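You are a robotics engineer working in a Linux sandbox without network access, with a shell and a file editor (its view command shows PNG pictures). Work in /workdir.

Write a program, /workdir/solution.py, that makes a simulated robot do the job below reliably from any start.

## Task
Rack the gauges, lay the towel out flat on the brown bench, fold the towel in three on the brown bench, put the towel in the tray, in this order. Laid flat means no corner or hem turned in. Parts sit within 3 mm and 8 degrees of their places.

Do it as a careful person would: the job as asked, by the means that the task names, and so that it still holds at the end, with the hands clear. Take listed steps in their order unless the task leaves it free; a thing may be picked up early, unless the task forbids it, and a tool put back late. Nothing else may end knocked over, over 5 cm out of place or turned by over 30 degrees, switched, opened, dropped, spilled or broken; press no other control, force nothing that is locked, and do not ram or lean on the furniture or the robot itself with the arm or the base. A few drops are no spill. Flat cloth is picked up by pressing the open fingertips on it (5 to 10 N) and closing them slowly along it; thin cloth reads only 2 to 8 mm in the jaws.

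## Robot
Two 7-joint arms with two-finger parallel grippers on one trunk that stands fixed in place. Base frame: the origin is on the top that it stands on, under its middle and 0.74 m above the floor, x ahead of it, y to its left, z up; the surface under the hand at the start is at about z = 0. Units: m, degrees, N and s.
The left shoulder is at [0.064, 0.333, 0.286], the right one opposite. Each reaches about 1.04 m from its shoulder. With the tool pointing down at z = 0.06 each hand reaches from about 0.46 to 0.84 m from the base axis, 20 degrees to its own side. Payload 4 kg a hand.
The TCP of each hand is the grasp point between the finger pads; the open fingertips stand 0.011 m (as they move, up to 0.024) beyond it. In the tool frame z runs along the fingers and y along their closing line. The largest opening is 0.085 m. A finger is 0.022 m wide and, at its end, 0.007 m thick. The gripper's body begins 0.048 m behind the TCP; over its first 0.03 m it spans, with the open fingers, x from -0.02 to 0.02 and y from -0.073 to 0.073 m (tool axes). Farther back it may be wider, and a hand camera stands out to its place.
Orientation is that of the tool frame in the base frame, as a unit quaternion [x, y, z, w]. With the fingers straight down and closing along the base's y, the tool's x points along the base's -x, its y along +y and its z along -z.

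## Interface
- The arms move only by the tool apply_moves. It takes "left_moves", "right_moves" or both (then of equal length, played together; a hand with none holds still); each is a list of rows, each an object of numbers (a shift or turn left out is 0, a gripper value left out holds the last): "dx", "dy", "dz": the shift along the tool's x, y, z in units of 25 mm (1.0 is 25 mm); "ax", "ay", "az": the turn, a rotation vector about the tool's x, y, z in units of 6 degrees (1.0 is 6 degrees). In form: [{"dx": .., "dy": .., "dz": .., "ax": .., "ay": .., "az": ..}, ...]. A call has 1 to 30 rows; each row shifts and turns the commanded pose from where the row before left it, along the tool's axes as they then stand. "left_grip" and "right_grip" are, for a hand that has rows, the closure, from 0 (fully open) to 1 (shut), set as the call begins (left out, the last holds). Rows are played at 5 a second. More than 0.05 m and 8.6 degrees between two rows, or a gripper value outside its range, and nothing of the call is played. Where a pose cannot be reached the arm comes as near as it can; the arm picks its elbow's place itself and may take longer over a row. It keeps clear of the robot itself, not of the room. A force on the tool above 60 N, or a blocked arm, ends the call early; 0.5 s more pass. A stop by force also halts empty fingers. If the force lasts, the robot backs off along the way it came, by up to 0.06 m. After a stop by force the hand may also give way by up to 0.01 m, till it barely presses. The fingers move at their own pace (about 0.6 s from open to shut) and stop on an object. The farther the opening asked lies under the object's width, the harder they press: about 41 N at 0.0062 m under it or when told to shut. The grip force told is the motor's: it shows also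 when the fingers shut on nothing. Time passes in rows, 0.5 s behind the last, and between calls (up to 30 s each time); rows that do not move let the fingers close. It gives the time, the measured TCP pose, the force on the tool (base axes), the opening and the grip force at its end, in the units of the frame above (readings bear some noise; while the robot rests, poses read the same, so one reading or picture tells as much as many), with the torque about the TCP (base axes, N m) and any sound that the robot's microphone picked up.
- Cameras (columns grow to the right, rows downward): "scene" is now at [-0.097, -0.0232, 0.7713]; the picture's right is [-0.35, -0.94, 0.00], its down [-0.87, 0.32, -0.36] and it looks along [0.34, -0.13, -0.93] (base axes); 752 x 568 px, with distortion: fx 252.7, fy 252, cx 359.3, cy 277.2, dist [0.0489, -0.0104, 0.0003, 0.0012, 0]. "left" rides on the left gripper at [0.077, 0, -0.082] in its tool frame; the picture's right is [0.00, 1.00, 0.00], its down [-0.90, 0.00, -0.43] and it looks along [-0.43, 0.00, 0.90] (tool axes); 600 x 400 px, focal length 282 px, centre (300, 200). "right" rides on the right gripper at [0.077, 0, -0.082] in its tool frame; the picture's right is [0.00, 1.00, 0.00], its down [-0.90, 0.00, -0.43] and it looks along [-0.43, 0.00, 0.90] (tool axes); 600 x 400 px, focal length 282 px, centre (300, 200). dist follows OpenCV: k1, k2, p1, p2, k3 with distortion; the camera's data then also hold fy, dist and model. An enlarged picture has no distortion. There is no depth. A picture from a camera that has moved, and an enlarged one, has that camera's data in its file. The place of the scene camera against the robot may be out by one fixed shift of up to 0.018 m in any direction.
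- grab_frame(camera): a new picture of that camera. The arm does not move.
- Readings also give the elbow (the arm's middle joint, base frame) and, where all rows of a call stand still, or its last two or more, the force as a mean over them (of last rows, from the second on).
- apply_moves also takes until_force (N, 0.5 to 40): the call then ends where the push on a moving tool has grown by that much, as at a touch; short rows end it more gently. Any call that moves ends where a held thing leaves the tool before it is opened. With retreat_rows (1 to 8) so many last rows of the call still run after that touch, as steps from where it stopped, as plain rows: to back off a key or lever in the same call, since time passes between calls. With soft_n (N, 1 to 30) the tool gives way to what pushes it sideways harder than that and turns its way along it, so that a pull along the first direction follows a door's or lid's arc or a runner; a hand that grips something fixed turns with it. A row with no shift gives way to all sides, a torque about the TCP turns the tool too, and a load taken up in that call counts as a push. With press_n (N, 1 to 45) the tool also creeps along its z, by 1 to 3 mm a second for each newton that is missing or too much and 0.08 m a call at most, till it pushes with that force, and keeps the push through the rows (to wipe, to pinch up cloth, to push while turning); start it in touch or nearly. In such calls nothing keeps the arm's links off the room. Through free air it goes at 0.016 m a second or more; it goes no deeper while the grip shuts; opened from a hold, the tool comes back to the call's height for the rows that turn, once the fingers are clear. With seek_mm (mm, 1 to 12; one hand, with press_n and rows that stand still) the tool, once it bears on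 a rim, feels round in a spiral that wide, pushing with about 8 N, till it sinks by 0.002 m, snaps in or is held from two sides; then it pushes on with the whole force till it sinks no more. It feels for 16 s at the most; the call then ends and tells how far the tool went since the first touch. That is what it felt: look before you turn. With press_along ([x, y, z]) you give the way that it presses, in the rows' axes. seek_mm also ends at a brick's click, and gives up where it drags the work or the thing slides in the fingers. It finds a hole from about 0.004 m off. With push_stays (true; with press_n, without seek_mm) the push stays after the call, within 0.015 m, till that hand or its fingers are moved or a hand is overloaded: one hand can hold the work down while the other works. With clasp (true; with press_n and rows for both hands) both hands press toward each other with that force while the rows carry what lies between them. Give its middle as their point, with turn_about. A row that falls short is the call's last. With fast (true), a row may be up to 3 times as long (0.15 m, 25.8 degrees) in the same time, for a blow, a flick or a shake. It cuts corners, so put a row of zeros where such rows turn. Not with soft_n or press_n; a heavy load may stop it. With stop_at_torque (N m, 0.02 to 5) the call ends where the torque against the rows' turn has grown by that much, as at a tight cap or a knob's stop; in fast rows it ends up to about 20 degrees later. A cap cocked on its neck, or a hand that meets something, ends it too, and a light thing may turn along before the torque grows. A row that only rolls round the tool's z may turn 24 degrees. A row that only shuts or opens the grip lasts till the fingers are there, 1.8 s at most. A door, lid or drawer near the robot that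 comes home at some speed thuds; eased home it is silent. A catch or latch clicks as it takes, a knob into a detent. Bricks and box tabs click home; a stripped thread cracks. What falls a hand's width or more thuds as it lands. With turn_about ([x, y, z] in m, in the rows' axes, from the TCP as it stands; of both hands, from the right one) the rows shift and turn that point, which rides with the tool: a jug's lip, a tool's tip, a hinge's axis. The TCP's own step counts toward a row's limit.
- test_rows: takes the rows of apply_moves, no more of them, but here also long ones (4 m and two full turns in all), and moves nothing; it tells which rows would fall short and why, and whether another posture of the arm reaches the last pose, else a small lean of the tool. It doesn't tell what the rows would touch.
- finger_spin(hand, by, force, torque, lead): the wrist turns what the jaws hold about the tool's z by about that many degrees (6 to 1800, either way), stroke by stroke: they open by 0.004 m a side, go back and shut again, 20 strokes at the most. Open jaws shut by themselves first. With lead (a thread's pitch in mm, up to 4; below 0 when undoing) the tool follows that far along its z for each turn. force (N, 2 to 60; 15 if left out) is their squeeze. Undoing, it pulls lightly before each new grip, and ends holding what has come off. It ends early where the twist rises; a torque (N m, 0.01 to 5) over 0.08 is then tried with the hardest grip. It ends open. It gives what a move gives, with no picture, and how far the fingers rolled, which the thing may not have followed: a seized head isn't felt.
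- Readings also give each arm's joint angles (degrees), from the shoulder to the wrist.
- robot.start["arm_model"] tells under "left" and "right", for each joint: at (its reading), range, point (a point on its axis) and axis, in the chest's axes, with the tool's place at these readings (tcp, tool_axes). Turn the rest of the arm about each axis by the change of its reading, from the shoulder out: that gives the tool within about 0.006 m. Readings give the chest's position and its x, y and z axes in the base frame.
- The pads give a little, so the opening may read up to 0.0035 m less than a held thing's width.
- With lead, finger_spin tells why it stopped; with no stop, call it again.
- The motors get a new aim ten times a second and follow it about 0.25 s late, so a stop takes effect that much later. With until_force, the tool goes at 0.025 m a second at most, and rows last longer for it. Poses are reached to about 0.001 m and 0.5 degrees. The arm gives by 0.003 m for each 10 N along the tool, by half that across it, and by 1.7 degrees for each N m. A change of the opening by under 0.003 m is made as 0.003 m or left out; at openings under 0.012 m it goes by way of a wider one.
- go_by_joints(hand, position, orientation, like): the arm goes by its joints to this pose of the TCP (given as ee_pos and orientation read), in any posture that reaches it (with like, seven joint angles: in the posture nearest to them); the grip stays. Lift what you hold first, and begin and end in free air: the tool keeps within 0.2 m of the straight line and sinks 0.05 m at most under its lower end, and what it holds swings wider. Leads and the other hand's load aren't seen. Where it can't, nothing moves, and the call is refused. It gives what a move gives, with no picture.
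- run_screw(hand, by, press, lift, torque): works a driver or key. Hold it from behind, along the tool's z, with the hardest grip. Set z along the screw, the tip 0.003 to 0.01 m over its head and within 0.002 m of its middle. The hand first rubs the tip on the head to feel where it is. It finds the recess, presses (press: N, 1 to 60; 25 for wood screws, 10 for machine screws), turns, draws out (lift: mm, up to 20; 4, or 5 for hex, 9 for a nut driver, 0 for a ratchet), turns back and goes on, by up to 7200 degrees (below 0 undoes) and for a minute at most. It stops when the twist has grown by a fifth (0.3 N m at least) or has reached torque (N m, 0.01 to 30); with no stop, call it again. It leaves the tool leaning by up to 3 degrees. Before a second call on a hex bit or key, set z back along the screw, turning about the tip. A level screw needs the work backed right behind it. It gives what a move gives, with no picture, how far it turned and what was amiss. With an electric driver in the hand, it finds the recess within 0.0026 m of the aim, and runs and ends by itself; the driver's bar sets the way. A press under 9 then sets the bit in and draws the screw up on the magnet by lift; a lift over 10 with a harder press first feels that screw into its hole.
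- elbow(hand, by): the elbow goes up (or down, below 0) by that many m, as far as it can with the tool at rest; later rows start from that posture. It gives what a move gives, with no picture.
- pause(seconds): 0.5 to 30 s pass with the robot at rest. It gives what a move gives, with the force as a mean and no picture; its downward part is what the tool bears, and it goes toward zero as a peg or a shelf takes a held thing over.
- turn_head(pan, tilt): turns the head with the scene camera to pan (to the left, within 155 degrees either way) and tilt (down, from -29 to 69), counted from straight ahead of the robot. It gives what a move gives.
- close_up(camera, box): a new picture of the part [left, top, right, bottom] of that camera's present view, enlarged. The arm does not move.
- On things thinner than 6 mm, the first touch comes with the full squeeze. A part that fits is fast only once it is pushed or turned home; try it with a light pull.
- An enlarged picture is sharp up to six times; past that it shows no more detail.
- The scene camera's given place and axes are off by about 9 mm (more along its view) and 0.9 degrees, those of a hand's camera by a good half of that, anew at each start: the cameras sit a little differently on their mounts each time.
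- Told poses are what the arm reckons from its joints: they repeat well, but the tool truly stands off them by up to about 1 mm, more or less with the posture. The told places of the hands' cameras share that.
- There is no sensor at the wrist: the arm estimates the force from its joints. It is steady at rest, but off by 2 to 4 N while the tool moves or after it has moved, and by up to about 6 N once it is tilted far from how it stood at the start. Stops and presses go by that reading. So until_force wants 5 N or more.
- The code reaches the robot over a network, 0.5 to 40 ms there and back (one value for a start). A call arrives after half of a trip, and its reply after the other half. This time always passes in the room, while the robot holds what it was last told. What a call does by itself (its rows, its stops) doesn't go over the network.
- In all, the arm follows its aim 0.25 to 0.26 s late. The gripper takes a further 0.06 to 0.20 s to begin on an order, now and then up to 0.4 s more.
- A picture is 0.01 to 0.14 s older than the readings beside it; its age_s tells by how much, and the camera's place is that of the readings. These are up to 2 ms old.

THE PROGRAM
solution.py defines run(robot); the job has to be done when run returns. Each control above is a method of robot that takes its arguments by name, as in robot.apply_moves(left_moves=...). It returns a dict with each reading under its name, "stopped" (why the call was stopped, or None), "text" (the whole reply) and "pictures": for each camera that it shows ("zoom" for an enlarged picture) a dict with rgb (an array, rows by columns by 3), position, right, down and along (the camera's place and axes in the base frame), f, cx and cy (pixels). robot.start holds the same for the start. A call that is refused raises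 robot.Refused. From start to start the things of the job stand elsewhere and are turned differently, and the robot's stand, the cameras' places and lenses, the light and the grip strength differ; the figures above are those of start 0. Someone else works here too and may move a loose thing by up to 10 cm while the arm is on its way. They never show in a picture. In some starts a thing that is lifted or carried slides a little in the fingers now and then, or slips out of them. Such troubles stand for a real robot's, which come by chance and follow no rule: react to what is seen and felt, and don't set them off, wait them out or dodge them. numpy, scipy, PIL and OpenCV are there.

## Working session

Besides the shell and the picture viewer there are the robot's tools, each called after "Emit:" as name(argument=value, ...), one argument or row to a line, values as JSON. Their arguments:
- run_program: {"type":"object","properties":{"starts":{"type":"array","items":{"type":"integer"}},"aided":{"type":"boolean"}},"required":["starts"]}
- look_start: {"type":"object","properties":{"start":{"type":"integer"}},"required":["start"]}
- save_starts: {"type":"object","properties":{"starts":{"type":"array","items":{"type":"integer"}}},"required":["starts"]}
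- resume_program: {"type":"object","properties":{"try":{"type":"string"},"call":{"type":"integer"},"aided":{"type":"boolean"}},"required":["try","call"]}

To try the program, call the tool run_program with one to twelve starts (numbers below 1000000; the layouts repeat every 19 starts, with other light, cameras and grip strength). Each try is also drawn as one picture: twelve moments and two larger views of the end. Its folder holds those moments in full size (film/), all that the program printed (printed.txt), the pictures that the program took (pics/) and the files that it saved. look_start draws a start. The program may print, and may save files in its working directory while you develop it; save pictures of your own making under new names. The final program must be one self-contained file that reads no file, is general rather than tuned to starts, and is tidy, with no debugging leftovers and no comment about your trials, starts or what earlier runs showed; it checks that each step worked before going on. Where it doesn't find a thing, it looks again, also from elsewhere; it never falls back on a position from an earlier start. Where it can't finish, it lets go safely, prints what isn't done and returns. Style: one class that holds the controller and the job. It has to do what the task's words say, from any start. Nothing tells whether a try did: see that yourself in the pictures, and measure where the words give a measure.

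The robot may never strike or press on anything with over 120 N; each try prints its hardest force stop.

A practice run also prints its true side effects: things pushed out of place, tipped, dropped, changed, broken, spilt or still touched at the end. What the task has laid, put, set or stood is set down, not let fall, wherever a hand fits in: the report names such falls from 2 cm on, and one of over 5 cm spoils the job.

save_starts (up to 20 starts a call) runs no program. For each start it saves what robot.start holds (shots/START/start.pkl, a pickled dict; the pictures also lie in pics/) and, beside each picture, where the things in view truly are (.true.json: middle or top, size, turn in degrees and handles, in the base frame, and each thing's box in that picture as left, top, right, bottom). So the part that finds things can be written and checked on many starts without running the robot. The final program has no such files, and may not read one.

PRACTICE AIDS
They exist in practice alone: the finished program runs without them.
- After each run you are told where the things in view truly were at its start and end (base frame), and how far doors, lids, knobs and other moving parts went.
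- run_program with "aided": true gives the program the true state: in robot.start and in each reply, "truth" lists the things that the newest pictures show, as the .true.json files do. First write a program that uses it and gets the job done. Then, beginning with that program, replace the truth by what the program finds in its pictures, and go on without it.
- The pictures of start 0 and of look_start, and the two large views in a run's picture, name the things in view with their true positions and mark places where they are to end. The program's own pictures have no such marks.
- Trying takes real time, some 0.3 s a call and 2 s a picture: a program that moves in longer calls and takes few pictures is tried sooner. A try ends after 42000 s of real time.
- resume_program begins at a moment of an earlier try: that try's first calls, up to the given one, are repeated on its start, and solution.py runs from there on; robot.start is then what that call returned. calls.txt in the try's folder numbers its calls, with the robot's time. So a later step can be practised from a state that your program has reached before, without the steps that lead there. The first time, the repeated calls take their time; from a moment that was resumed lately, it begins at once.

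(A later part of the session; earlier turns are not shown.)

View /workdir/v/sheet_c.png

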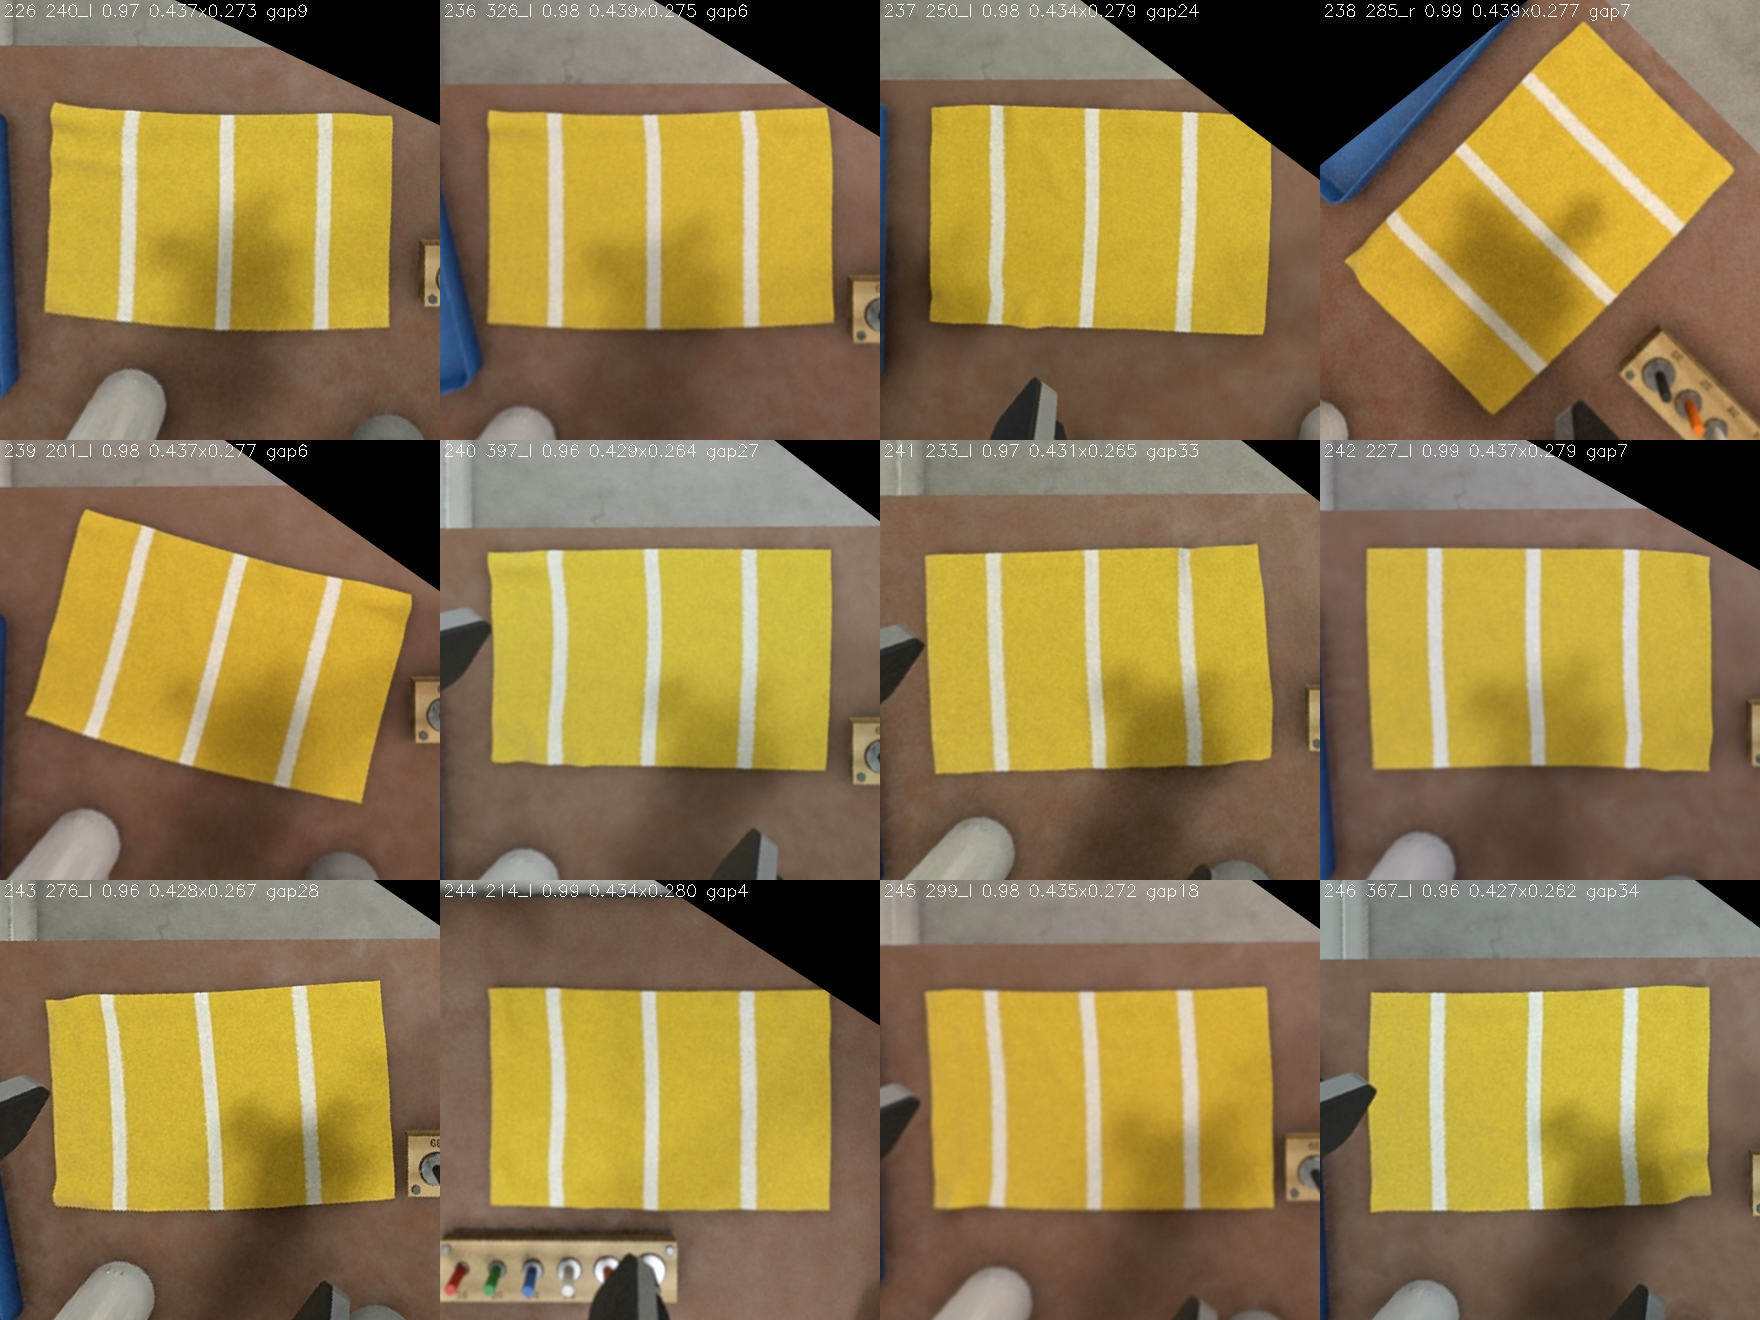

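```bash
cd /workdir && sed -n 150,442p src/80_towel.py
```

```text
            offset += gaps.mean(0)
        misfit = np.linalg.norm(gaps, axis=1).mean()
        self.note("sight", hand, offset, round(misfit, 4), len(old))
        if misfit < 0.002:
            plan.poses[0][:, :2] += np.outer(np.linspace(1, 0, len(plan.poses[0])), offset)
        return misfit < 0.006 and np.linalg.norm(offset) < 0.03

    def pinch(self, plans, shape, opening=PINCH):
        """Pinch the towel where the hands' plans begin. Tells whether all hands hold it."""
        hands = list(plans)
        above = {hand: (self.hover(plan.poses[0][0]), plan.poses[1][0]) for hand, plan in plans.items()}
        if not self.reach(above, opening):
            return False
        if not all(self.sight_pinch(hand, plan, shape) for hand, plan in plans.items()):
            self.mismatches += 1
            return False
        starts = {hand: (plan.poses[0][0], plan.poses[1][0]) for hand, plan in plans.items()}
        self.follow({hand: [(start + 0.03 * UP, rotation)] for hand, (start, rotation) in starts.items()}, step=0.04)
        for hand, (start, rotation) in starts.items():
            self.follow({hand: [(start - 0.012 * UP, rotation)]}, until_force=5)
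        self.note("touch", [(self.pose(hand)[0] - plan.poses[0][0], self.force(hand)) for hand, plan in plans.items()])
        self.hold(hands, 4, opening=0.0, press_n=7)
        self.shift(hands, 0.012 * UP, step=0.012, opening=0.0)
        self.note("pinched", [(self.width(hand), self.state[hand + "_grasp_force"]) for hand in hands])
        if all(map(self.holds_cloth, hands)):
            return True
        self.shift(hands, -0.009 * UP)
        self.let_go(hands)
        return False

    def plan_stretch(self, ways, reach):
        """The shift after which two hands can best go their ways by up to reach, and how far they can then go."""
        shifts = self.at(list(product(np.linspace(-0.24, 0.24, 13), repeat=2)), 0.0)
        shares, steps = np.minimum(1, np.arange(1, 11) / 4), np.maximum(0, np.arange(-3, 7) / 6) * reach
        poses = {hand: (self.aim[hand][0] + shares[:, None] * shifts[:, None] + steps[:, None] * way, self.aim[hand][1])
                 for hand, way in ways.items()}
        costs = [self.strain(hand, *poses[hand], 0.02, self.obstacles(), poses[OTHER[hand]]) for hand in ways]
        cost = sum(costs).cumsum(1)
        best = (np.minimum(cost, 50).sum(1) + 30 * np.linalg.norm(shifts, axis=1)).argmin()
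        return shifts[best], steps[cost[best] < 50].max(initial=0)

    def stretch(self, hands):
        """Draw two hands apart until the towel is taut between them. Gives the distance of their fingertips."""
        self.raise_elbows(hands)
        first, second = map(self.fingertips, hands)
        span = np.linalg.norm(second - first)
        ways = dict(zip(hands, np.outer((-1, 1), (second - first) / span)))
        shift, reach = self.plan_stretch(ways, (0.5 - span) / 2)
        self.note("stretch", shift, round(span + 2 * reach, 3))
        if shift.any():
            self.shift(hands, shift, step=0.04)
        self.follow({hand: [(self.aim[hand][0] + reach * way, self.aim[hand][1])] for hand, way in ways.items()},
                    step=0.0048, until_force=8)
        self.note("taut", [self.force(hand) for hand in hands], self.state["stopped"])
        self.follow({hand: [(self.aim[hand][0] - 0.004 * way, self.aim[hand][1])] for hand, way in ways.items()})
        return np.linalg.norm(self.fingertips(hands[1]) - self.fingertips(hands[0]))

    def present_holds(self, plans):
        points = [self.fingertips(hand) for hand in plans]
        for (hand, plan), point, other in zip(plans.items(), points, points[::-1]):
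            closing = self.bearing(self.aim[hand][1][:, 1])
            angle = self.bearing(other - point) if len(plans) == 2 else closing
            side = plan.grip.side if len(plans) == 2 else 0
            yield Record(point=point, angle=angle, turns={closing - angle: 0}, held=True, side=side)

    def put_down(self, hands):
        """Lower what these hands hold to the nearest free part of the bench, if it is still in the air, and let go."""
        holding = [hand for hand in hands if self.holds_cloth(hand)]
        tips = np.array([self.fingertips(hand) for hand in holding or hands])
        if holding and (height := tips[:, 2].min()) > 0.05:
            places = self.bench_places(10)
            ways = places - tips.mean(0)[:2]
            way = ways[(np.linalg.norm(ways, axis=1) - 3 * np.minimum(self.free_space(places), 0.15)).argmin()]
            self.shift(holding, self.at(way, 0.0))
            self.shift(holding, min(0, 0.1 - height) * UP)
            self.shift(holding, (0.02 - min(height, 0.1)) * UP, until_force=8)
        self.last_holds = np.array([self.fingertips(hand)[:2] for hand in hands])
        self.let_go(hands)

    def lay_down(self, laying, first):
        """Lay the held towel down as planned, drawing it out behind the hands, and let go.

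        If one of two hands loses it, or they can't go on together, one hand lays it down alone."""
        plans, hands = laying.plans, list(laying.plans)
        if len(hands) == 2:
            span = np.linalg.norm(self.fingertips(hands[1]) - self.fingertips(hands[0]))
            tips = [plan.poses[0] + TIP * plan.poses[1][..., 2] for plan in plans.values()]
            apart = self.at(tips[1] - tips[0], 0.0)
            for plan, side in zip(plans.values(), (1, -1)):
                plan.poses[0][:] += side * apart * (1 - span / np.linalg.norm(apart, axis=1, keepdims=True)) / 2
        self.heap = self.corners(laying.box)
        for keys in ((first, 6), (6, None)):
            done = self.follow_plans(plans, *keys, step=0.035)
            holding = [hand for hand in hands if self.holds_cloth(hand)]
            self.note("laid", [(self.width(hand), self.force(hand)) for hand in hands], [self.aim[hand][0] for hand in hands])
            if not done or holding != hands:
                break
        if len(hands) == 2 and holding and self.fingertips(holding[0])[2] > 0.1:
            hand = max(holding, key=lambda hand: self.slack(hand, *self.aim[hand]))
            self.note("alone", hand)
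            self.hold([OTHER[hand]], 2, opening=PINCH)
            self.rest([OTHER[hand]], OPENING)
            hands = [hand]
            if alone := self.plan_laying(list(self.present_holds({hand: plans[hand]})), 0.0, hands):
                return self.lay_down(alone, 2)
        self.put_down(hands)

    def hem_hold(self, tip, angle, side):
        """A hold by the end of a hem, which runs from there at this angle with the cloth to one side (1 is left)."""
        slant = side * 22 * DEG
        turns = {np.pi / 2: 0, np.pi / 2 + slant: 0.5, np.pi / 2 - slant: 1.5, 0.0: 2.5}
        point = tip + INSET * (self.unit(angle) + self.unit(angle + side * np.pi / 2))
        return Record(point=self.at(point, 0.002), angle=angle, held=False, side=side,
                      turns={turn + flip: cost for turn, cost in turns.items() for flip in (0, np.pi)})

    def corner_hold(self, corner, hem):
        return self.hem_hold(corner.tip, corner.hems[hem], 1 - 2 * hem)

    def spreading_choices(self, shape):
        """Ways to lift the towel for spreading it, the best first: by an edge, two corners, one or any point."""
        choices, corners = [], self.find_corners(shape)
        for points in self.straight_edges(shape):
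            doubt, span = self.judge_edge(shape, points)
            inward = self.unit(self.bearing(points[-1] - points[0]) + np.pi / 2)
            usable = points[self.free_space(points + INSET * inward) > 0.016]
            if len(usable) < 180:
                continue
            doubt, points, holds = doubt + 0.015 * (len(points) - len(usable)), usable, []
            for line, side in ((points, 1), (points[::-1], -1)):
                angle = self.bearing(line[70] - line[15])
                tip = line[15] + self.unit(angle) * ((line[0] - line[15]) @ self.unit(angle))
                tip = next((corner.tip for corner in corners if np.linalg.norm(corner.tip - tip) < 0.012), tip)
                holds.append(self.hem_hold(tip, angle, side))
            choices.append(Record(doubt=doubt, span=span, holds=holds, taut=True))
        for pair in combinations(corners, 2):
            distance, heading = np.linalg.norm(pair[1].tip - pair[0].tip), self.bearing(pair[1].tip - pair[0].tip)
            errors = np.abs(self.wrap(np.array([pair[0].hems, pair[1].hems + np.pi]) - heading))
            span = min([known for known in SPANS if known > distance - 0.015], default=SPANS[-1])
            doubt = 2.4 + 0.4 * (errors.min(1) ** 2).sum() - 0.6 * np.log(pair[0].score * pair[1].score)
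            choices.append(Record(doubt=doubt + 9 * (distance < 0.15) + (span == SPANS[-1]), span=span, taut=False,
                                  holds=list(map(self.corner_hold, pair, errors.argmin(1)))))
        for corner in corners:
            hold = self.corner_hold(corner, 0)
            hold.angle, hold.side = hold.angle + np.pi / 4, 0
            hold.turns = dict.fromkeys((np.arange(4) + 0.5) * np.pi / 2, 0)
            choices.append(Record(doubt=4.3 - np.log(corner.score), span=0.0, holds=[hold], taut=True))
        inner = shape.cells[np.linalg.norm(shape.cells[:, None] - shape.outline[::5], axis=-1).min(1) > 0.015]
        for point in self.random.permutation(inner)[:8]:
            hold = Record(point=self.at(point, 0.002), angle=self.bearing(shape.box.centre - point), held=False, side=0,
                          turns=dict.fromkeys(np.arange(8) * np.pi / 4, 0))
            doubt = 9 - 10 * np.linalg.norm(point - shape.box.centre)
            choices.append(Record(doubt=doubt, span=0.0, holds=[hold], taut=True))
        for choice in choices:
            points = np.array([hold.point for hold in choice.holds])
            again = np.linalg.norm(points[:, None, :2] - self.last_holds, axis=-1).min(1).max() < 0.05
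            choice.doubt += 2 * again + self.in_vain.count((choice.span, choice.taut)) + 0.5 * self.random.random()
            choice.doubt += 20 * (self.outside(self.bench, points).max() > -0.014)
        return sorted([choice for choice in choices if choice.doubt < 20], key=lambda choice: choice.doubt)

    def spread_towel(self, shape):
        """Lift the towel by the best holds that the hands can take, and lay it down drawn out."""
        best, limit = None, np.inf
        for choice in self.spreading_choices(shape):
            if choice.doubt < limit - 0.5:
                self.note("choice", round(choice.doubt, 1), choice.span, choice.taut, [hold.point[:2] for hold in choice.holds])
                flip_cost = 10 if choice.doubt < 2 else 3
                laying = self.plan_laying(choice.holds, choice.span, taut=choice.taut, flip_cost=flip_cost)
                if laying and choice.doubt + 0.2 * laying.cost < limit:
                    best, limit = (choice, laying), choice.doubt + 0.2 * laying.cost
        self.require(best, "no hand can take the towel where it lies")
        choice, laying = best
        self.note("chosen", round(choice.doubt, 1), choice.span, choice.taut, [(hand, round(plan.turn / DEG)) for hand, plan in laying.plans.items()])
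        self.last_holds = np.r_[self.last_holds[-6:], [hold.point[:2] for hold in choice.holds]]
        if not self.pinch(laying.plans, shape):
            return
        self.in_vain.append((choice.span, choice.taut))
        hands = list(laying.plans)
        if choice.taut:
            return self.lay_down(laying, 1)
        self.follow_plans(laying.plans, 1, 5, step=0.04)
        span = self.stretch(hands) + 2 * INSET
        self.note("span", span)
        if stretched := self.plan_laying(list(self.present_holds(laying.plans)), span, hands):
            return self.lay_down(stretched, 2)
        self.follow_plans(laying.plans, 4, 5, step=0.04)
        self.lay_down(laying, 5)

    def lay_flat(self):
        """Spread the towel until it lies flat where it can be folded. Gives its outline."""
        area = 0.0
        for attempt in range(24):
            shape = self.find_towel()
            if abs(shape.area - area) > 0.04 * TOWEL_SIZE.prod():
                area, self.in_vain = shape.area, []
            flat = self.is_flat(shape, min(0.022 + 0.002 * attempt, 0.04))
            if flat and self.plan_folds(self.extent(shape, shape.box.angle)) < 30:
                return shape
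            self.spread_towel(shape)
        self.require(False, "the towel doesn't come to lie flat")

    def fold_end(self, shape, angle, reach):
        """Fold the towel's back end, seen along this angle, forward by a share of its length. Gives its outline."""
        for _ in range(3):
            box = self.extent(shape, angle)
            _, plans = self.plan_grips(self.fold_grips(box, reach * box.size[0]))
            self.note("fold", box.size, round(_, 1), plans and [(hand, round(plan.turn / DEG)) for hand, plan in plans.items()])
            pinched = plans and self.pinch(plans, shape)
            if pinched:
                self.follow_plans(plans, 1, step=0.025)
                self.note("carried", [self.width(hand) for hand in plans])
                self.let_go(list(plans))
            shape, area = self.find_towel(0.008), shape.area
            if pinched or not plans or abs(shape.area / area - 1) > 0.04:
                break
        return shape

    def is_folded(self, shape, angle, thirds):
        """Whether the outline is a tidy rectangle, so many thirds of the towel long at this angle."""
        box = self.extent(shape, angle)
        self.note("folded?", thirds, box.size, box.skew, box.gap, round(shape.area / box.size.prod(), 3))
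        right_size = (np.abs(box.size - TOWEL_SIZE * [thirds / 3, 1]) < [0.028, 0.03]).all()
        return right_size and box.skew < 0.04 and box.gap < 0.03

    def fold_towel(self, shape):
        """Fold the flat towel in three, one end over the other.

        Gives the new outline and the direction in which the upper end points, or None for that if it went wrong."""
        angle = self.extent(shape, shape.box.angle).angle
        if self.unit(angle) @ (self.tray.centre - shape.box.centre) < 0:
            angle += np.pi
        shape = self.fold_end(shape, angle, FOLDS[0])
        if not self.is_folded(shape, angle, 2):
            return shape, None
        shape = self.fold_end(shape, angle + np.pi, FOLDS[1])
        return shape, angle + np.pi if self.is_folded(shape, angle, 1) else None

    def plan_stowing(self, shape, angle, hands):
        """The cost and the plans for laying the folded towel in the tray, by so many hands on its side at angle."""
        box, best = self.extent(shape, angle), (np.inf, None)
        front, hang = box.size[0] / 2 - BITE, box.size[0] - BITE
        back, height = np.array([[hang + 0.008, hang + 0.075], [hang + 0.008, hang + 0.012],
                                 [hang - 0.035, hang - 0.015], [0.4 * hang, 0.5 * hang], [0, 0.012]]).T
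        lift = self.at(box.centre + np.outer([front, front - 0.3 * hang], self.unit(box.angle)), [0.002, height[0]])
        for swing in self.wrap(self.tray.angle - box.angle + (hands - 1) * np.pi / 2 + np.array([0, np.pi])):
            if hands == 1 or abs(swing) < 2:
                descent = self.at(self.tray.centre + np.outer(front - back, self.unit(box.angle + swing)), height)
                middles = np.r_[lift, descent]
                angles = box.angle + swing * (np.arange(len(middles)) > 1)
                across = self.at((box.size[1] / 2 - BITE) * self.unit(angles + np.pi / 2), 0.0)
                grips = [Record(points=middles + side * across, angles=angles, turns=self.end_turns(-side), held=False)
                         for side in ((-1, 1) if hands == 2 else (0,))]
                best = min(best, self.plan_grips(grips), key=lambda option: option[0])
        return best

    def stow_towel(self, shape, angle):
        """Lay the folded towel, whose upper end points at this angle, in the tray. Tells whether it lies tidily in it.

        Both hands take it where all three layers end, with the tray slid into their reach; else one takes an end."""
        self.find_tray()
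        self.move_tray(lambda: self.plan_stowing(shape, angle, 2)[0], 0.03)
        for _ in range(4):
            options = [self.plan_stowing(shape, angle, 2)]
            if options[0][0] > 25:
                options = [self.plan_stowing(shape, angle + turn, 1) for turn in (np.pi / 2, -np.pi / 2)]
            _, plans = min(options, key=lambda option: option[0])
            self.note("stow", round(_, 1), plans and [(hand, round(plan.turn / DEG)) for hand, plan in plans.items()])
            if plans and self.pinch(plans, shape, WIDE_PINCH):
                self.follow_plans(plans, 1, 3, step=0.025)
                self.follow_plans(plans, 3, step=0.015)
                self.note("carried", [self.width(hand) for hand in plans])
                self.heap = self.corners(self.tray)
                self.put_down(list(plans))
                return self.is_stowed()
            shape = self.find_towel(0.008)
            if not self.is_folded(shape, angle, 1):
                break
        return False

    def is_stowed(self):
        """Whether the towel lies inside the tray, still folded."""
        self.find_tray()
        shape = self.find_towel(0.012)
        self.note("stowed?", self.outside(self.tray, shape.outline).max(), shape.box.size, round(shape.area / TOWEL_SIZE.prod(), 3))
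        return (self.outside(self.tray, shape.outline).max() < 0.003 and shape.area > 0.28 * TOWEL_SIZE.prod()
                and (np.abs(shape.box.size - [TOWEL_SIZE[1], TOWEL_SIZE[0] / 3]) < 0.05).all())

    # ------------------------------------------------------------------ the job

    def put_towel_away(self):
        """Lay the towel flat, fold it and put it in the tray, beginning anew if it comes undone."""
        for _ in range(4):
            self.make_room()
            shape = self.lay_flat()
```

```bash
cd /workdir && cat src/70_towel_plan.py
```

```text
    # ------------------------------------------------------------------ planning moves with the towel

    def plan_hand(self, hand, grip, other):
        """The cheapest attitudes of a hand along a grip's way: the cost, the turn chosen and the poses.

        A grip has the fingertips' points, a direction in the cloth at each of them, and the costs of the
        turns by which the closing line may differ from that direction. Where the cloth is turned over, a slant
        would twist it: such a grip has the shares of the slant that are kept, and it begins nearer to the hem."""
        turns, (tilt, side) = np.array(list(grip.turns)), LEANS.T
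        points, closing = grip.points[:, None], grip.angles[:, None] + turns
        if hasattr(grip, "kept"):
            slants = self.wrap(2 * turns) / 2
            closing = closing - np.outer(1 - grip.kept, slants)
            setbacks = SETBACK * np.outer(grip.kept, np.abs(slants))
            points = points - setbacks[..., None] * self.at(self.unit(grip.angles[0]), 0.0)
        rotations = self.attitude(closing[..., None] + np.pi / 2, tilt) @ self.turn(0, side)
        positions = points[:, :, None] - TIP * rotations[..., 2]
        positions[..., 2] += 0.02 * np.abs(np.sin(side)) + 0.011 * np.abs(np.sin(tilt))
        if grip.held:
            positions[0], rotations[0] = self.aim[hand]
        other = tuple(np.reshape(part, (-1, 1, 1) + shape) for part, shape in zip(other, ((3,), (3, 3))))
        obstacles = self.obstacles()
        cost = self.strain(hand, positions, rotations, 0.02, obstacles, other)
        if grip.points[0, 2] < 0.1:
            cost[0] = (self.strain(hand, positions[0], rotations[0], 0.036, obstacles, (other[0][0], other[1][0]))
                       + 0.5 * self.strain(hand, self.hover(positions[0]), rotations[0], 0.036, obstacles,
                                           (self.hover(other[0][0]), other[1][0])) + 50 * (side != 0) + 4 * tilt ** 4)
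        cost += 0.4 * (tilt ** 2 + side ** 2)
        cost[0] += np.array(list(grip.turns.values()))[:, None]
        cost[0] *= not grip.held
        cost[-1] += (side / (14 * DEG)) ** 6 + 4 * tilt ** 4
        joints, total, choices = self.posture(hand, positions, rotations), cost[0], []
        for key in range(1, len(cost)):
            change = np.abs(joints[key][:, :, None] - joints[key - 1][:, None]).max(-1)
            options = total[:, None] + 0.25 * change ** 2 + 50 * (change > 1.9)
            choices.append(options.argmin(-1))
            total = options.min(-1) + cost[key]
        turn, lean = np.unravel_index(total.argmin(), total.shape)
        leans = [lean]
        for choice in choices[::-1]:
            leans.insert(0, choice[turn, leans[0]])
        chosen = np.arange(len(cost)), turn, leans
        return Record(cost=total.min(), turn=turns[turn], poses=(positions[chosen], rotations[chosen]), grip=grip)

    def plan_grips(self, grips, orders=None, limit=50):
        """The cost and the hands' plans for one grip or two, for the best way of sharing them out."""
        best = np.inf, None
        for hands in orders or permutations(HANDS, len(grips)):
            shares = dict(zip(hands, grips))
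            if any(np.linalg.norm(shares[hand].points - self.shoulder[hand], axis=1).max() > 0.98 for hand in hands):
                continue
            poses = {hand: self.rest_pose(hand) for hand in HANDS}
            for hand, grip in shares.items():
                outward = self.bearing(self.shoulder[hand] - grip.points)
                poses[hand] = grip.points + TIP * UP, self.attitude(outward + np.pi, 15 * DEG)
            plans = {}
            for hand in (hands + hands[:-1]):
                plans[hand] = self.plan_hand(hand, shares[hand], poses[OTHER[hand]])
                poses[hand] = plans[hand].poses
            cost = sum(plan.cost for plan in plans.values())
            if cost < min(best[0], limit) and self.passable(plans):
                best = cost, plans
        return best

    def passable(self, plans):
        """Whether the arms keep within their limits and clear of the robot between the keys of their plans too."""
        poses = {hand: self.rest_pose(hand) for hand in HANDS}
        for hand, plan in plans.items():
            keys = np.arange(len(plan.poses[0]))
            steps = np.linspace(0, keys[-1], 4 * keys[-1] + 1)[1:]
            poses[hand] = (np.array([np.interp(steps, keys, column) for column in plan.poses[0].T]).T,
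                           Slerp(keys, Rotation.from_matrix(plan.poses[1]))(steps).as_matrix())
        return all(self.clearance(hand, *poses[hand], 0.02, poses[OTHER[hand]]).min() > 0.008
                   and self.slack(hand, *poses[hand]).min() > -DEG for hand in plans)

    def box_fits(self, centres, angles, size, taper=0.0, for_tray=False):
        """How much room is left round rectangles of this size on the bench, which may narrow toward the back."""
        strokes = self.rectangle(size, 0.0, count=10)
        strokes[..., 1] *= 1 - taper * (0.5 - strokes[..., 0] / size[0])
        outline = self.laid(strokes, np.c_[centres, angles]).reshape(len(centres), strokes.size // 3, 3)
        return np.minimum(self.free_space(outline, for_tray).min(1),
                          self.free_space(centres, for_tray) - 0.3 * size.min())

    def places_for(self, size, taper=0.0):
        """Rectangles of this size that fit on the bench, the handiest first; their angles run over a full turn."""
        centres = self.bench_places(6)
        in_front = (centres[:, 0] > 0.2) & (np.abs(centres[:, 1]) < 0.35)
        centres = centres[in_front & (self.free_space(centres) > size.min() / 2)]
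        angles = np.tile(self.bench.angle + HEADINGS[::2], len(centres))
        centres = np.repeat(centres, len(HEADINGS[::2]), 0)
        room = self.box_fits(centres, angles, size, taper)
        corners = self.laid(self.rectangle(size, 0.0, count=1), np.c_[centres, angles])[:, :2, :, :2]
        reach = np.array([np.linalg.norm(corners - self.shoulder[hand][:2], axis=-1) for hand in HANDS])
        cost = (40 * (np.maximum(0, np.abs(reach - 0.48) - 0.15) ** 2).sum((0, 2, 3))
                + 15 * np.maximum(0, 0.2 - corners[..., 0]).sum((1, 2)) + 60 * np.maximum(0, 0.03 - room))
        return [Record(centre=centres[index], angle=angles[index], size=size, cost=cost[index], room=room[index])
                for index in np.argsort(cost) if room[index] > 0.006]

    @staticmethod
    def end_turns(side):
        """The costs of the turns that the closing line may have from square across an edge, at its end on this side."""
        slants = {0: 0.0, 22: 1.0, -22: 2.0, 35: 2.0} if side else {0: 0.0}
        return {slant * side * DEG + flip: cost for slant, cost in slants.items() for flip in (0, np.pi)}

    def fold_grips(self, box, reach):
        """The grips that take the hem at the back end of a box forward, so that it comes to lie reach farther on."""
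        along, across = self.unit(box.angle), self.unit(box.angle + np.pi / 2)
        way = reach - PINCH - 2 * INSET
        arc = np.array([[0, 0], [0.15, 0.4], [0.6, 0.45], [1, 0.1]]) * way
        grips = []
        for side in (-1, 1):
            start = box.centre + (INSET - box.size[0] / 2) * along + side * (box.size[1] / 2 - INSET) * across
            grips.append(Record(points=self.at(start + arc[:, :1] * along, arc[:, 1] + 0.002), held=False,
                                angles=np.full(4, box.angle), turns=self.end_turns(side),
                                kept=np.array([1, 0.9, 0.4, 0])))
        return grips

    def plan_folds(self, box):
        """The cost of folding the towel in three where it lies as this box."""
        ends = [Record(**{**vars(box), "angle": box.angle + turn}) for turn in (0, np.pi)]
        first = self.plan_grips(self.fold_grips(ends[0], 2 * box.size[0] / 3))[0]
        return first + (self.plan_grips(self.fold_grips(ends[1], 2 * box.size[0] / 3))[0] if first < np.inf else 0)

    def find_homes(self, count=24):
        """Places where the towel can lie flat and be folded, the best first."""
        homes = [box for box in self.places_for(TOWEL_SIZE) if self.wrap(box.angle - self.bench.angle + 0.1) >= 0]
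        homes = [Record(**{**vars(box), "cost": self.plan_folds(box) + 100 * max(0, 0.025 - box.room)})
                 for box in self.spaced(homes, count)]
        return sorted([box for box in homes if box.cost < 30], key=lambda box: box.cost)

    def laying_way(self, box, side, apart=None):
        """The fingertips' points for laying the towel as a box, by its front corner on this side (0 for one hand)."""
        apart = apart or box.size[1] - 2 * INSET - 0.012
        hang = box.size[0] - INSET - PINCH / 2
        start = hang + box.run_up
        back, height = np.array([[start, min(hang + 0.07, 0.47)], [start, hang + 0.02], [hang - 0.02, hang - 0.03],
                                 [hang / 2, 0.45 * hang], [0.04, 0.02], [0, 0.005]]).T
        front = box.size[0] / 2 - INSET - PINCH / 2
        return self.at(box.centre + np.outer(front - back, self.unit(box.angle))
                       + side * apart / 2 * self.unit(box.angle + np.pi / 2), height)

    def laying_options(self, span):
        """The best boxes in which to lay the towel when it is held by corners this far apart, or by one (span 0).

        Each comes with its cost and with the hands that take its sides."""
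        span = min([0.0, *SPANS], key=lambda known: abs(known - span))
        if span not in self.layings:
            size = np.array([TOWEL_SIZE.prod() / span, span] if span else [0.47, 0.24])
            turns = {TOWEL_SIZE[1]: (0, np.pi), TOWEL_SIZE[0]: (np.pi / 2, -np.pi / 2)}.get(span, ())
            boxes = [Record(centre=home.centre, angle=home.angle + turn, size=size, cost=home.cost)
                     for home in self.homes[:10] for turn in turns]
            boxes += [Record(**{**vars(box), "cost": 10 * bool(turns) + box.cost})
                      for box in self.spaced(self.places_for(size, 0.6 * (span > TOWEL_SIZE[0])), 12 if turns else 24)]
            boxes = [Record(**{**vars(box), "run_up": run_up, "cost": box.cost + extra})
                     for box in boxes for run_up, extra in RUN_UPS.items()]
            options = []
            for box in boxes:
                alike = [option.cost for option in options if abs(self.wrap(option.box.angle - box.angle)) < 0.7]
                if box.cost > min([30] + alike):
                    continue
                grips = [Record(points=self.laying_way(box, side)[[0, 2, 3, 5]], angles=np.full(4, box.angle),
                                turns={0.0: 0, np.pi: 0, np.pi / 2: 2, -np.pi / 2: 2}, held=False)
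                         for side in ((-1, 1) if span else (0,))]
                cost, plans = self.plan_grips(grips)
                start = np.linspace(grips[0].points[0], grips[-1].points[0], 9)
                crowded = np.mean([self.outside(thing, start) < 0.01 for thing in (self.rack, self.tray)])
                if plans:
                    options.append(Record(box=box, cost=cost + box.cost + 4 * crowded, hands=tuple(plans)))
            self.layings[span] = sorted(options, key=lambda option: option.cost)
        return self.layings[span]

    def spaced(self, boxes, count):
        """The first boxes that differ clearly from one another."""
        kept = []
        for box in boxes:
            if len(kept) < count and all(np.linalg.norm(box.centre - other.centre) > 0.03
                                         or abs(self.wrap(box.angle - other.angle)) > 0.1 for other in kept):
                kept.append(box)
        return kept

    def carrying_grips(self, holds, box, taut):
        """The grips that take one or two holds on the towel up, round to where it is laid as a box, and down.

        A hold has a point and the cloth's direction there: toward the other hold, or else into the cloth.
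        Holds with the cloth taut between them keep their distance."""
        first = np.array([hold.point for hold in holds])
        span = np.linalg.norm(first[-1] - first[0])
        if len(holds) == 2:
            sides, heading = (-1, 1), self.bearing(first[1] - first[0])
            swing = self.wrap(box.angle + np.pi / 2 - heading)
        else:
            sides, heading, swing = (0,), holds[0].angle, self.wrap(box.angle + np.pi - holds[0].angle)
        ways = [self.laying_way(box, side, span if taut else None) for side in sides]
        last, slack_span = np.array([way[0] for way in ways]), span if taut else max(span, 0.215)
        share = np.array([0, 0, 0.2, 0.6, 1])
        middle = first.mean(0) + share[:, None] * (last.mean(0) - first.mean(0))
        middle[1:, 2] = np.maximum(first[:, 2].max(), last[0, 2] * np.array([0.3, 0.9, 1, 1]))
        grips = []
        for hold, side, way in zip(holds, sides, ways):
            points = middle + side / 2 * self.at(np.interp(share, [0, 0.2], [span, slack_span])[:, None]
                                                 * self.unit(heading + share * swing), 0.0)
            points[0] = hold.point
            twist = self.wrap(heading + np.pi * (side > 0) - hold.angle)
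            angles = hold.angle + np.minimum(1, 2 * share) * twist + share * swing
            grips.append(Record(points=np.r_[points, way], angles=np.r_[angles, np.full(len(way), angles[-1])],
                                turns=hold.turns, held=hold.held, side=hold.side))
        return grips

    def plan_laying(self, holds, span, hands=None, taut=True, flip_cost=3):
        """The hands' plans for laying the towel down from these holds, which certain hands may have already.

        A hem that is laid with its other face up tends to stay turned in, and this costs extra."""
        candidates = []
        for option, order in product(self.laying_options(span), permutations(range(len(holds)))):
            if not (hands and len(hands) == 2 and option.hands != tuple(hands[index] for index in order)):
                grips = self.carrying_grips([holds[index] for index in order], option.box, taut)
                extra = option.box.cost + flip_cost * sum(grip.side == side for grip, side in zip(grips, (-1, 1)))
                swing = abs(grips[0].angles[-1] - grips[0].angles[0]) * bool(span)
                candidates.append((option.cost - option.box.cost + extra + swing, extra, option, grips))
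        best, limit = None, 50
        for estimate, extra, option, grips in sorted(candidates, key=lambda candidate: candidate[0])[:10]:
            if estimate < limit - 2:
                cost, plans = self.plan_grips(grips, [hands if hands and len(hands) == 1 else option.hands])
                if cost + extra < limit:
                    best, limit = Record(plans=plans, box=option.box, cost=cost + extra), cost + extra
        self.note("laying", round(span, 3), best and (list(best.plans), best.box.centre, round(self.wrap(best.box.angle) / DEG), best.box.run_up, [plan.grip.side for plan in best.plans.values()]), round(limit, 1))
        return best
```

```bash
cd /workdir && ls runs/019_start240/pics/*.png | tail -22 | xargs -n1 basename | tr '\n' ' '; echo; sed -n 345,420p runs/019_start240/calls.txt | cut -c1-220; sed -n 20,60p src/00_head.py
```

```text
351_right.png 369_left.png 375_right.png 376_left.png 395_left.png 397_left.png 403_left.png 404_right.png 419_left.png 425_right.png 426_left.png 441_left.png 443_left.png 448_left.png 457_left.png 463_right.png 464_left.png 480_left.png 481_left.png 483_left.png 489_left.png 498_left.png 
345 793.0 s go_by_joints
346 796.2 s go_by_joints
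347 797.3 s apply_moves
348 797.4 s grab_frame
349 799.1 s go_by_joints
350 799.2 s grab_frame
351 809.6 s go_by_joints
352 810.8 s apply_moves
353 814.8 s go_by_joints
354 818.4 s go_by_joints
355 819.5 s apply_moves
356 819.6 s grab_frame
357 819.8 s grab_frame
358 821.1 s apply_moves
359 823.4 s apply_moves
360 825.5 s apply_moves
361 827.9 s apply_moves
362 828.8 s apply_moves
363 831.5 s apply_moves
364 833.1 s apply_moves
365 834.4 s apply_moves
366 835.3 s apply_moves
367 839.0 s go_by_joints
368 842.4 s go_by_joints
369 850.9 s go_by_joints
370 852.0 s apply_moves
371 852.0 s grab_frame
372 855.9 s go_by_joints
373 857.0 s apply_moves
374 860.6 s go_by_joints
375 864.4 s go_by_joints
376 865.4 s apply_moves
377 865.4 s grab_frame
378 865.6 s grab_frame
379 866.9 s apply_moves
380 869.1 s apply_moves
381 871.3 s apply_moves
382 877.4 s apply_moves
383 878.9 s apply_moves
384 882.0 s apply_moves
385 883.6 s apply_moves
386 884.7 s apply_moves
387 885.8 s apply_moves
388 888.2 s go_by_joints
389 891.4 s go_by_joints
390 894.4 s go_by_joints
391 895.3 s apply_moves
392 895.3 s grab_frame
393 899.9 s go_by_joints
394 899.9 s grab_frame
395 928.1 s go_by_joints
396 929.5 s apply_moves
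397 930.6 s apply_moves
398 930.7 s grab_frame
399 931.7 s apply_moves
400 933.7 s apply_moves
401 934.8 s apply_moves
402 937.9 s apply_moves
403 938.9 s apply_moves
404 940.0 s apply_moves
405 942.7 s go_by_joints
406 944.2 s apply_moves
407 944.3 s grab_frame
408 948.5 s go_by_joints
409 949.6 s apply_moves
410 952.6 s go_by_joints
411 955.0 s go_by_joints
412 956.1 s apply_moves
413 956.1 s grab_frame
414 956.3 s grab_frame
415 957.6 s apply_moves
416 959.7 s apply_moves
417 961.8 s apply_moves
418 964.6 s apply_moves
419 965.5 s apply_moves
420 971.0 s apply_moves
# The robot.
OPENING = 0.085
TIP = 0.024                 # the shut fingertips stand this far beyond the TCP
CAMERA_PLACE = np.array([0.077, 0.0, -0.0817])
CAMERA_AXES = np.array([[0.0, 1.0, 0.0], [-0.9028, 0.0, -0.4301], [-0.4301, 0.0, 0.9028]])
MOUNT_SPREAD = np.array([0.004, 0.004, 0.007, 0.006, 0.006, 0.006])
TRAVEL_HEIGHT, FLOOR = 0.14, -0.74
# The edges of an open finger pad that its camera sees: two ends (tool axes, y from the pad's face), and a weight.
PAD_EDGES = (((-0.0111, 0.0, -0.0230), (-0.0115, 0.0, 0.0040), 14),
             ((-0.0077, 0.0, 0.0102), (0.0053, 0.0, 0.0104), 10),
             ((0.0103, 0.001, 0.0084), (0.0103, 0.006, 0.0084), 8),
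             ((0.0107, 0.002, -0.0271), (0.0107, 0.006, -0.0271), 6),
             ((0.0107, 0.0014, -0.0246), (0.0103, 0.0014, 0.0064), 12),
             ((0.0107, 0.0066, -0.0246), (0.0103, 0.0066, 0.0064), 12))

# The things.
GAUGES = {"red": 0.016, "green": 0.020, "blue": 0.024, "white": 0.028, "orange": 0.032, "black": 0.039}
GAUGE_HEIGHT, PLUG_HEIGHT, HANDLE_RADIUS = 0.06, 0.0195, 0.007
RACK_SIZE, RACK_HEIGHT = np.array([0.294, 0.075]), 0.02
HOLES = {"red": -0.1183, "green": -0.0753, "blue": -0.0313, "white": 0.0137, "orange": 0.0607, "black": 0.1117}
HOLE_LINE, HOLE_RIM, HOLE_FLOOR = 0.0025, 0.0008, 0.006
TRAY_SIZE, TRAY_HEIGHT, RIM_GRIP = np.array([0.35, 0.22]), 0.035, 0.03
TOWEL_SIZE = np.array([0.44, 0.28])
SPANS = (TOWEL_SIZE[1], TOWEL_SIZE[0], np.hypot(*TOWEL_SIZE))
STRIPES = np.array([0.077, 0.097])      # how far from the two short hems the first white stripes begin

# Handling cloth.
PINCH, INSET = 0.044, 0.020     # the opening before a pinch, and how far inside the hems it is made
WIDE_PINCH, BITE = 0.062, 0.025  # the same for the three layers of the folded towel
SETBACK = 0.017                 # how much nearer to the hem a fold's pinch is made, for each radian of its slant
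FOLDS = (2 / 3, 1.045)          # how far each end is carried, as a share of the length that the towel then has
RUN_UPS = {0.08: 0, 0.035: 2}   # how far a hanging towel's end may be dragged as it is laid, and the cost of that
LEANS = np.array([(tilt, side) for tilt in (0, -15, 15, -30, 30, -45, 45) for side in (0, -17, 17, -34, 34)]) * DEG

# The bench's red, green and blue in a picture without a colour cast.
BENCH_TINT = np.array([1.3, 1.0, 0.82])
# Ranges of hue (degrees), saturation and brightness (the bench's is 1) of the things' colours.
COLOURS = {"red": (-20, 12, 0.40, 2, 0.3, 9), "green": (85, 170, 0.20, 2, 0.3, 9),
           "blue": (195, 245, 0.25, 2, 0.2, 9), "white": (-99, 399, -1, 0.22, 1.1, 9),
           "orange": (14, 34, 0.55, 2, 0.7, 9), "black": (-99, 399, -1, 0.2, -1, 1.0),
           "steel": (-99, 399, -1, 0.18, 0.6, 9), "brown": (10, 31, 0.14, 0.62, 0.1, 1.7),
```

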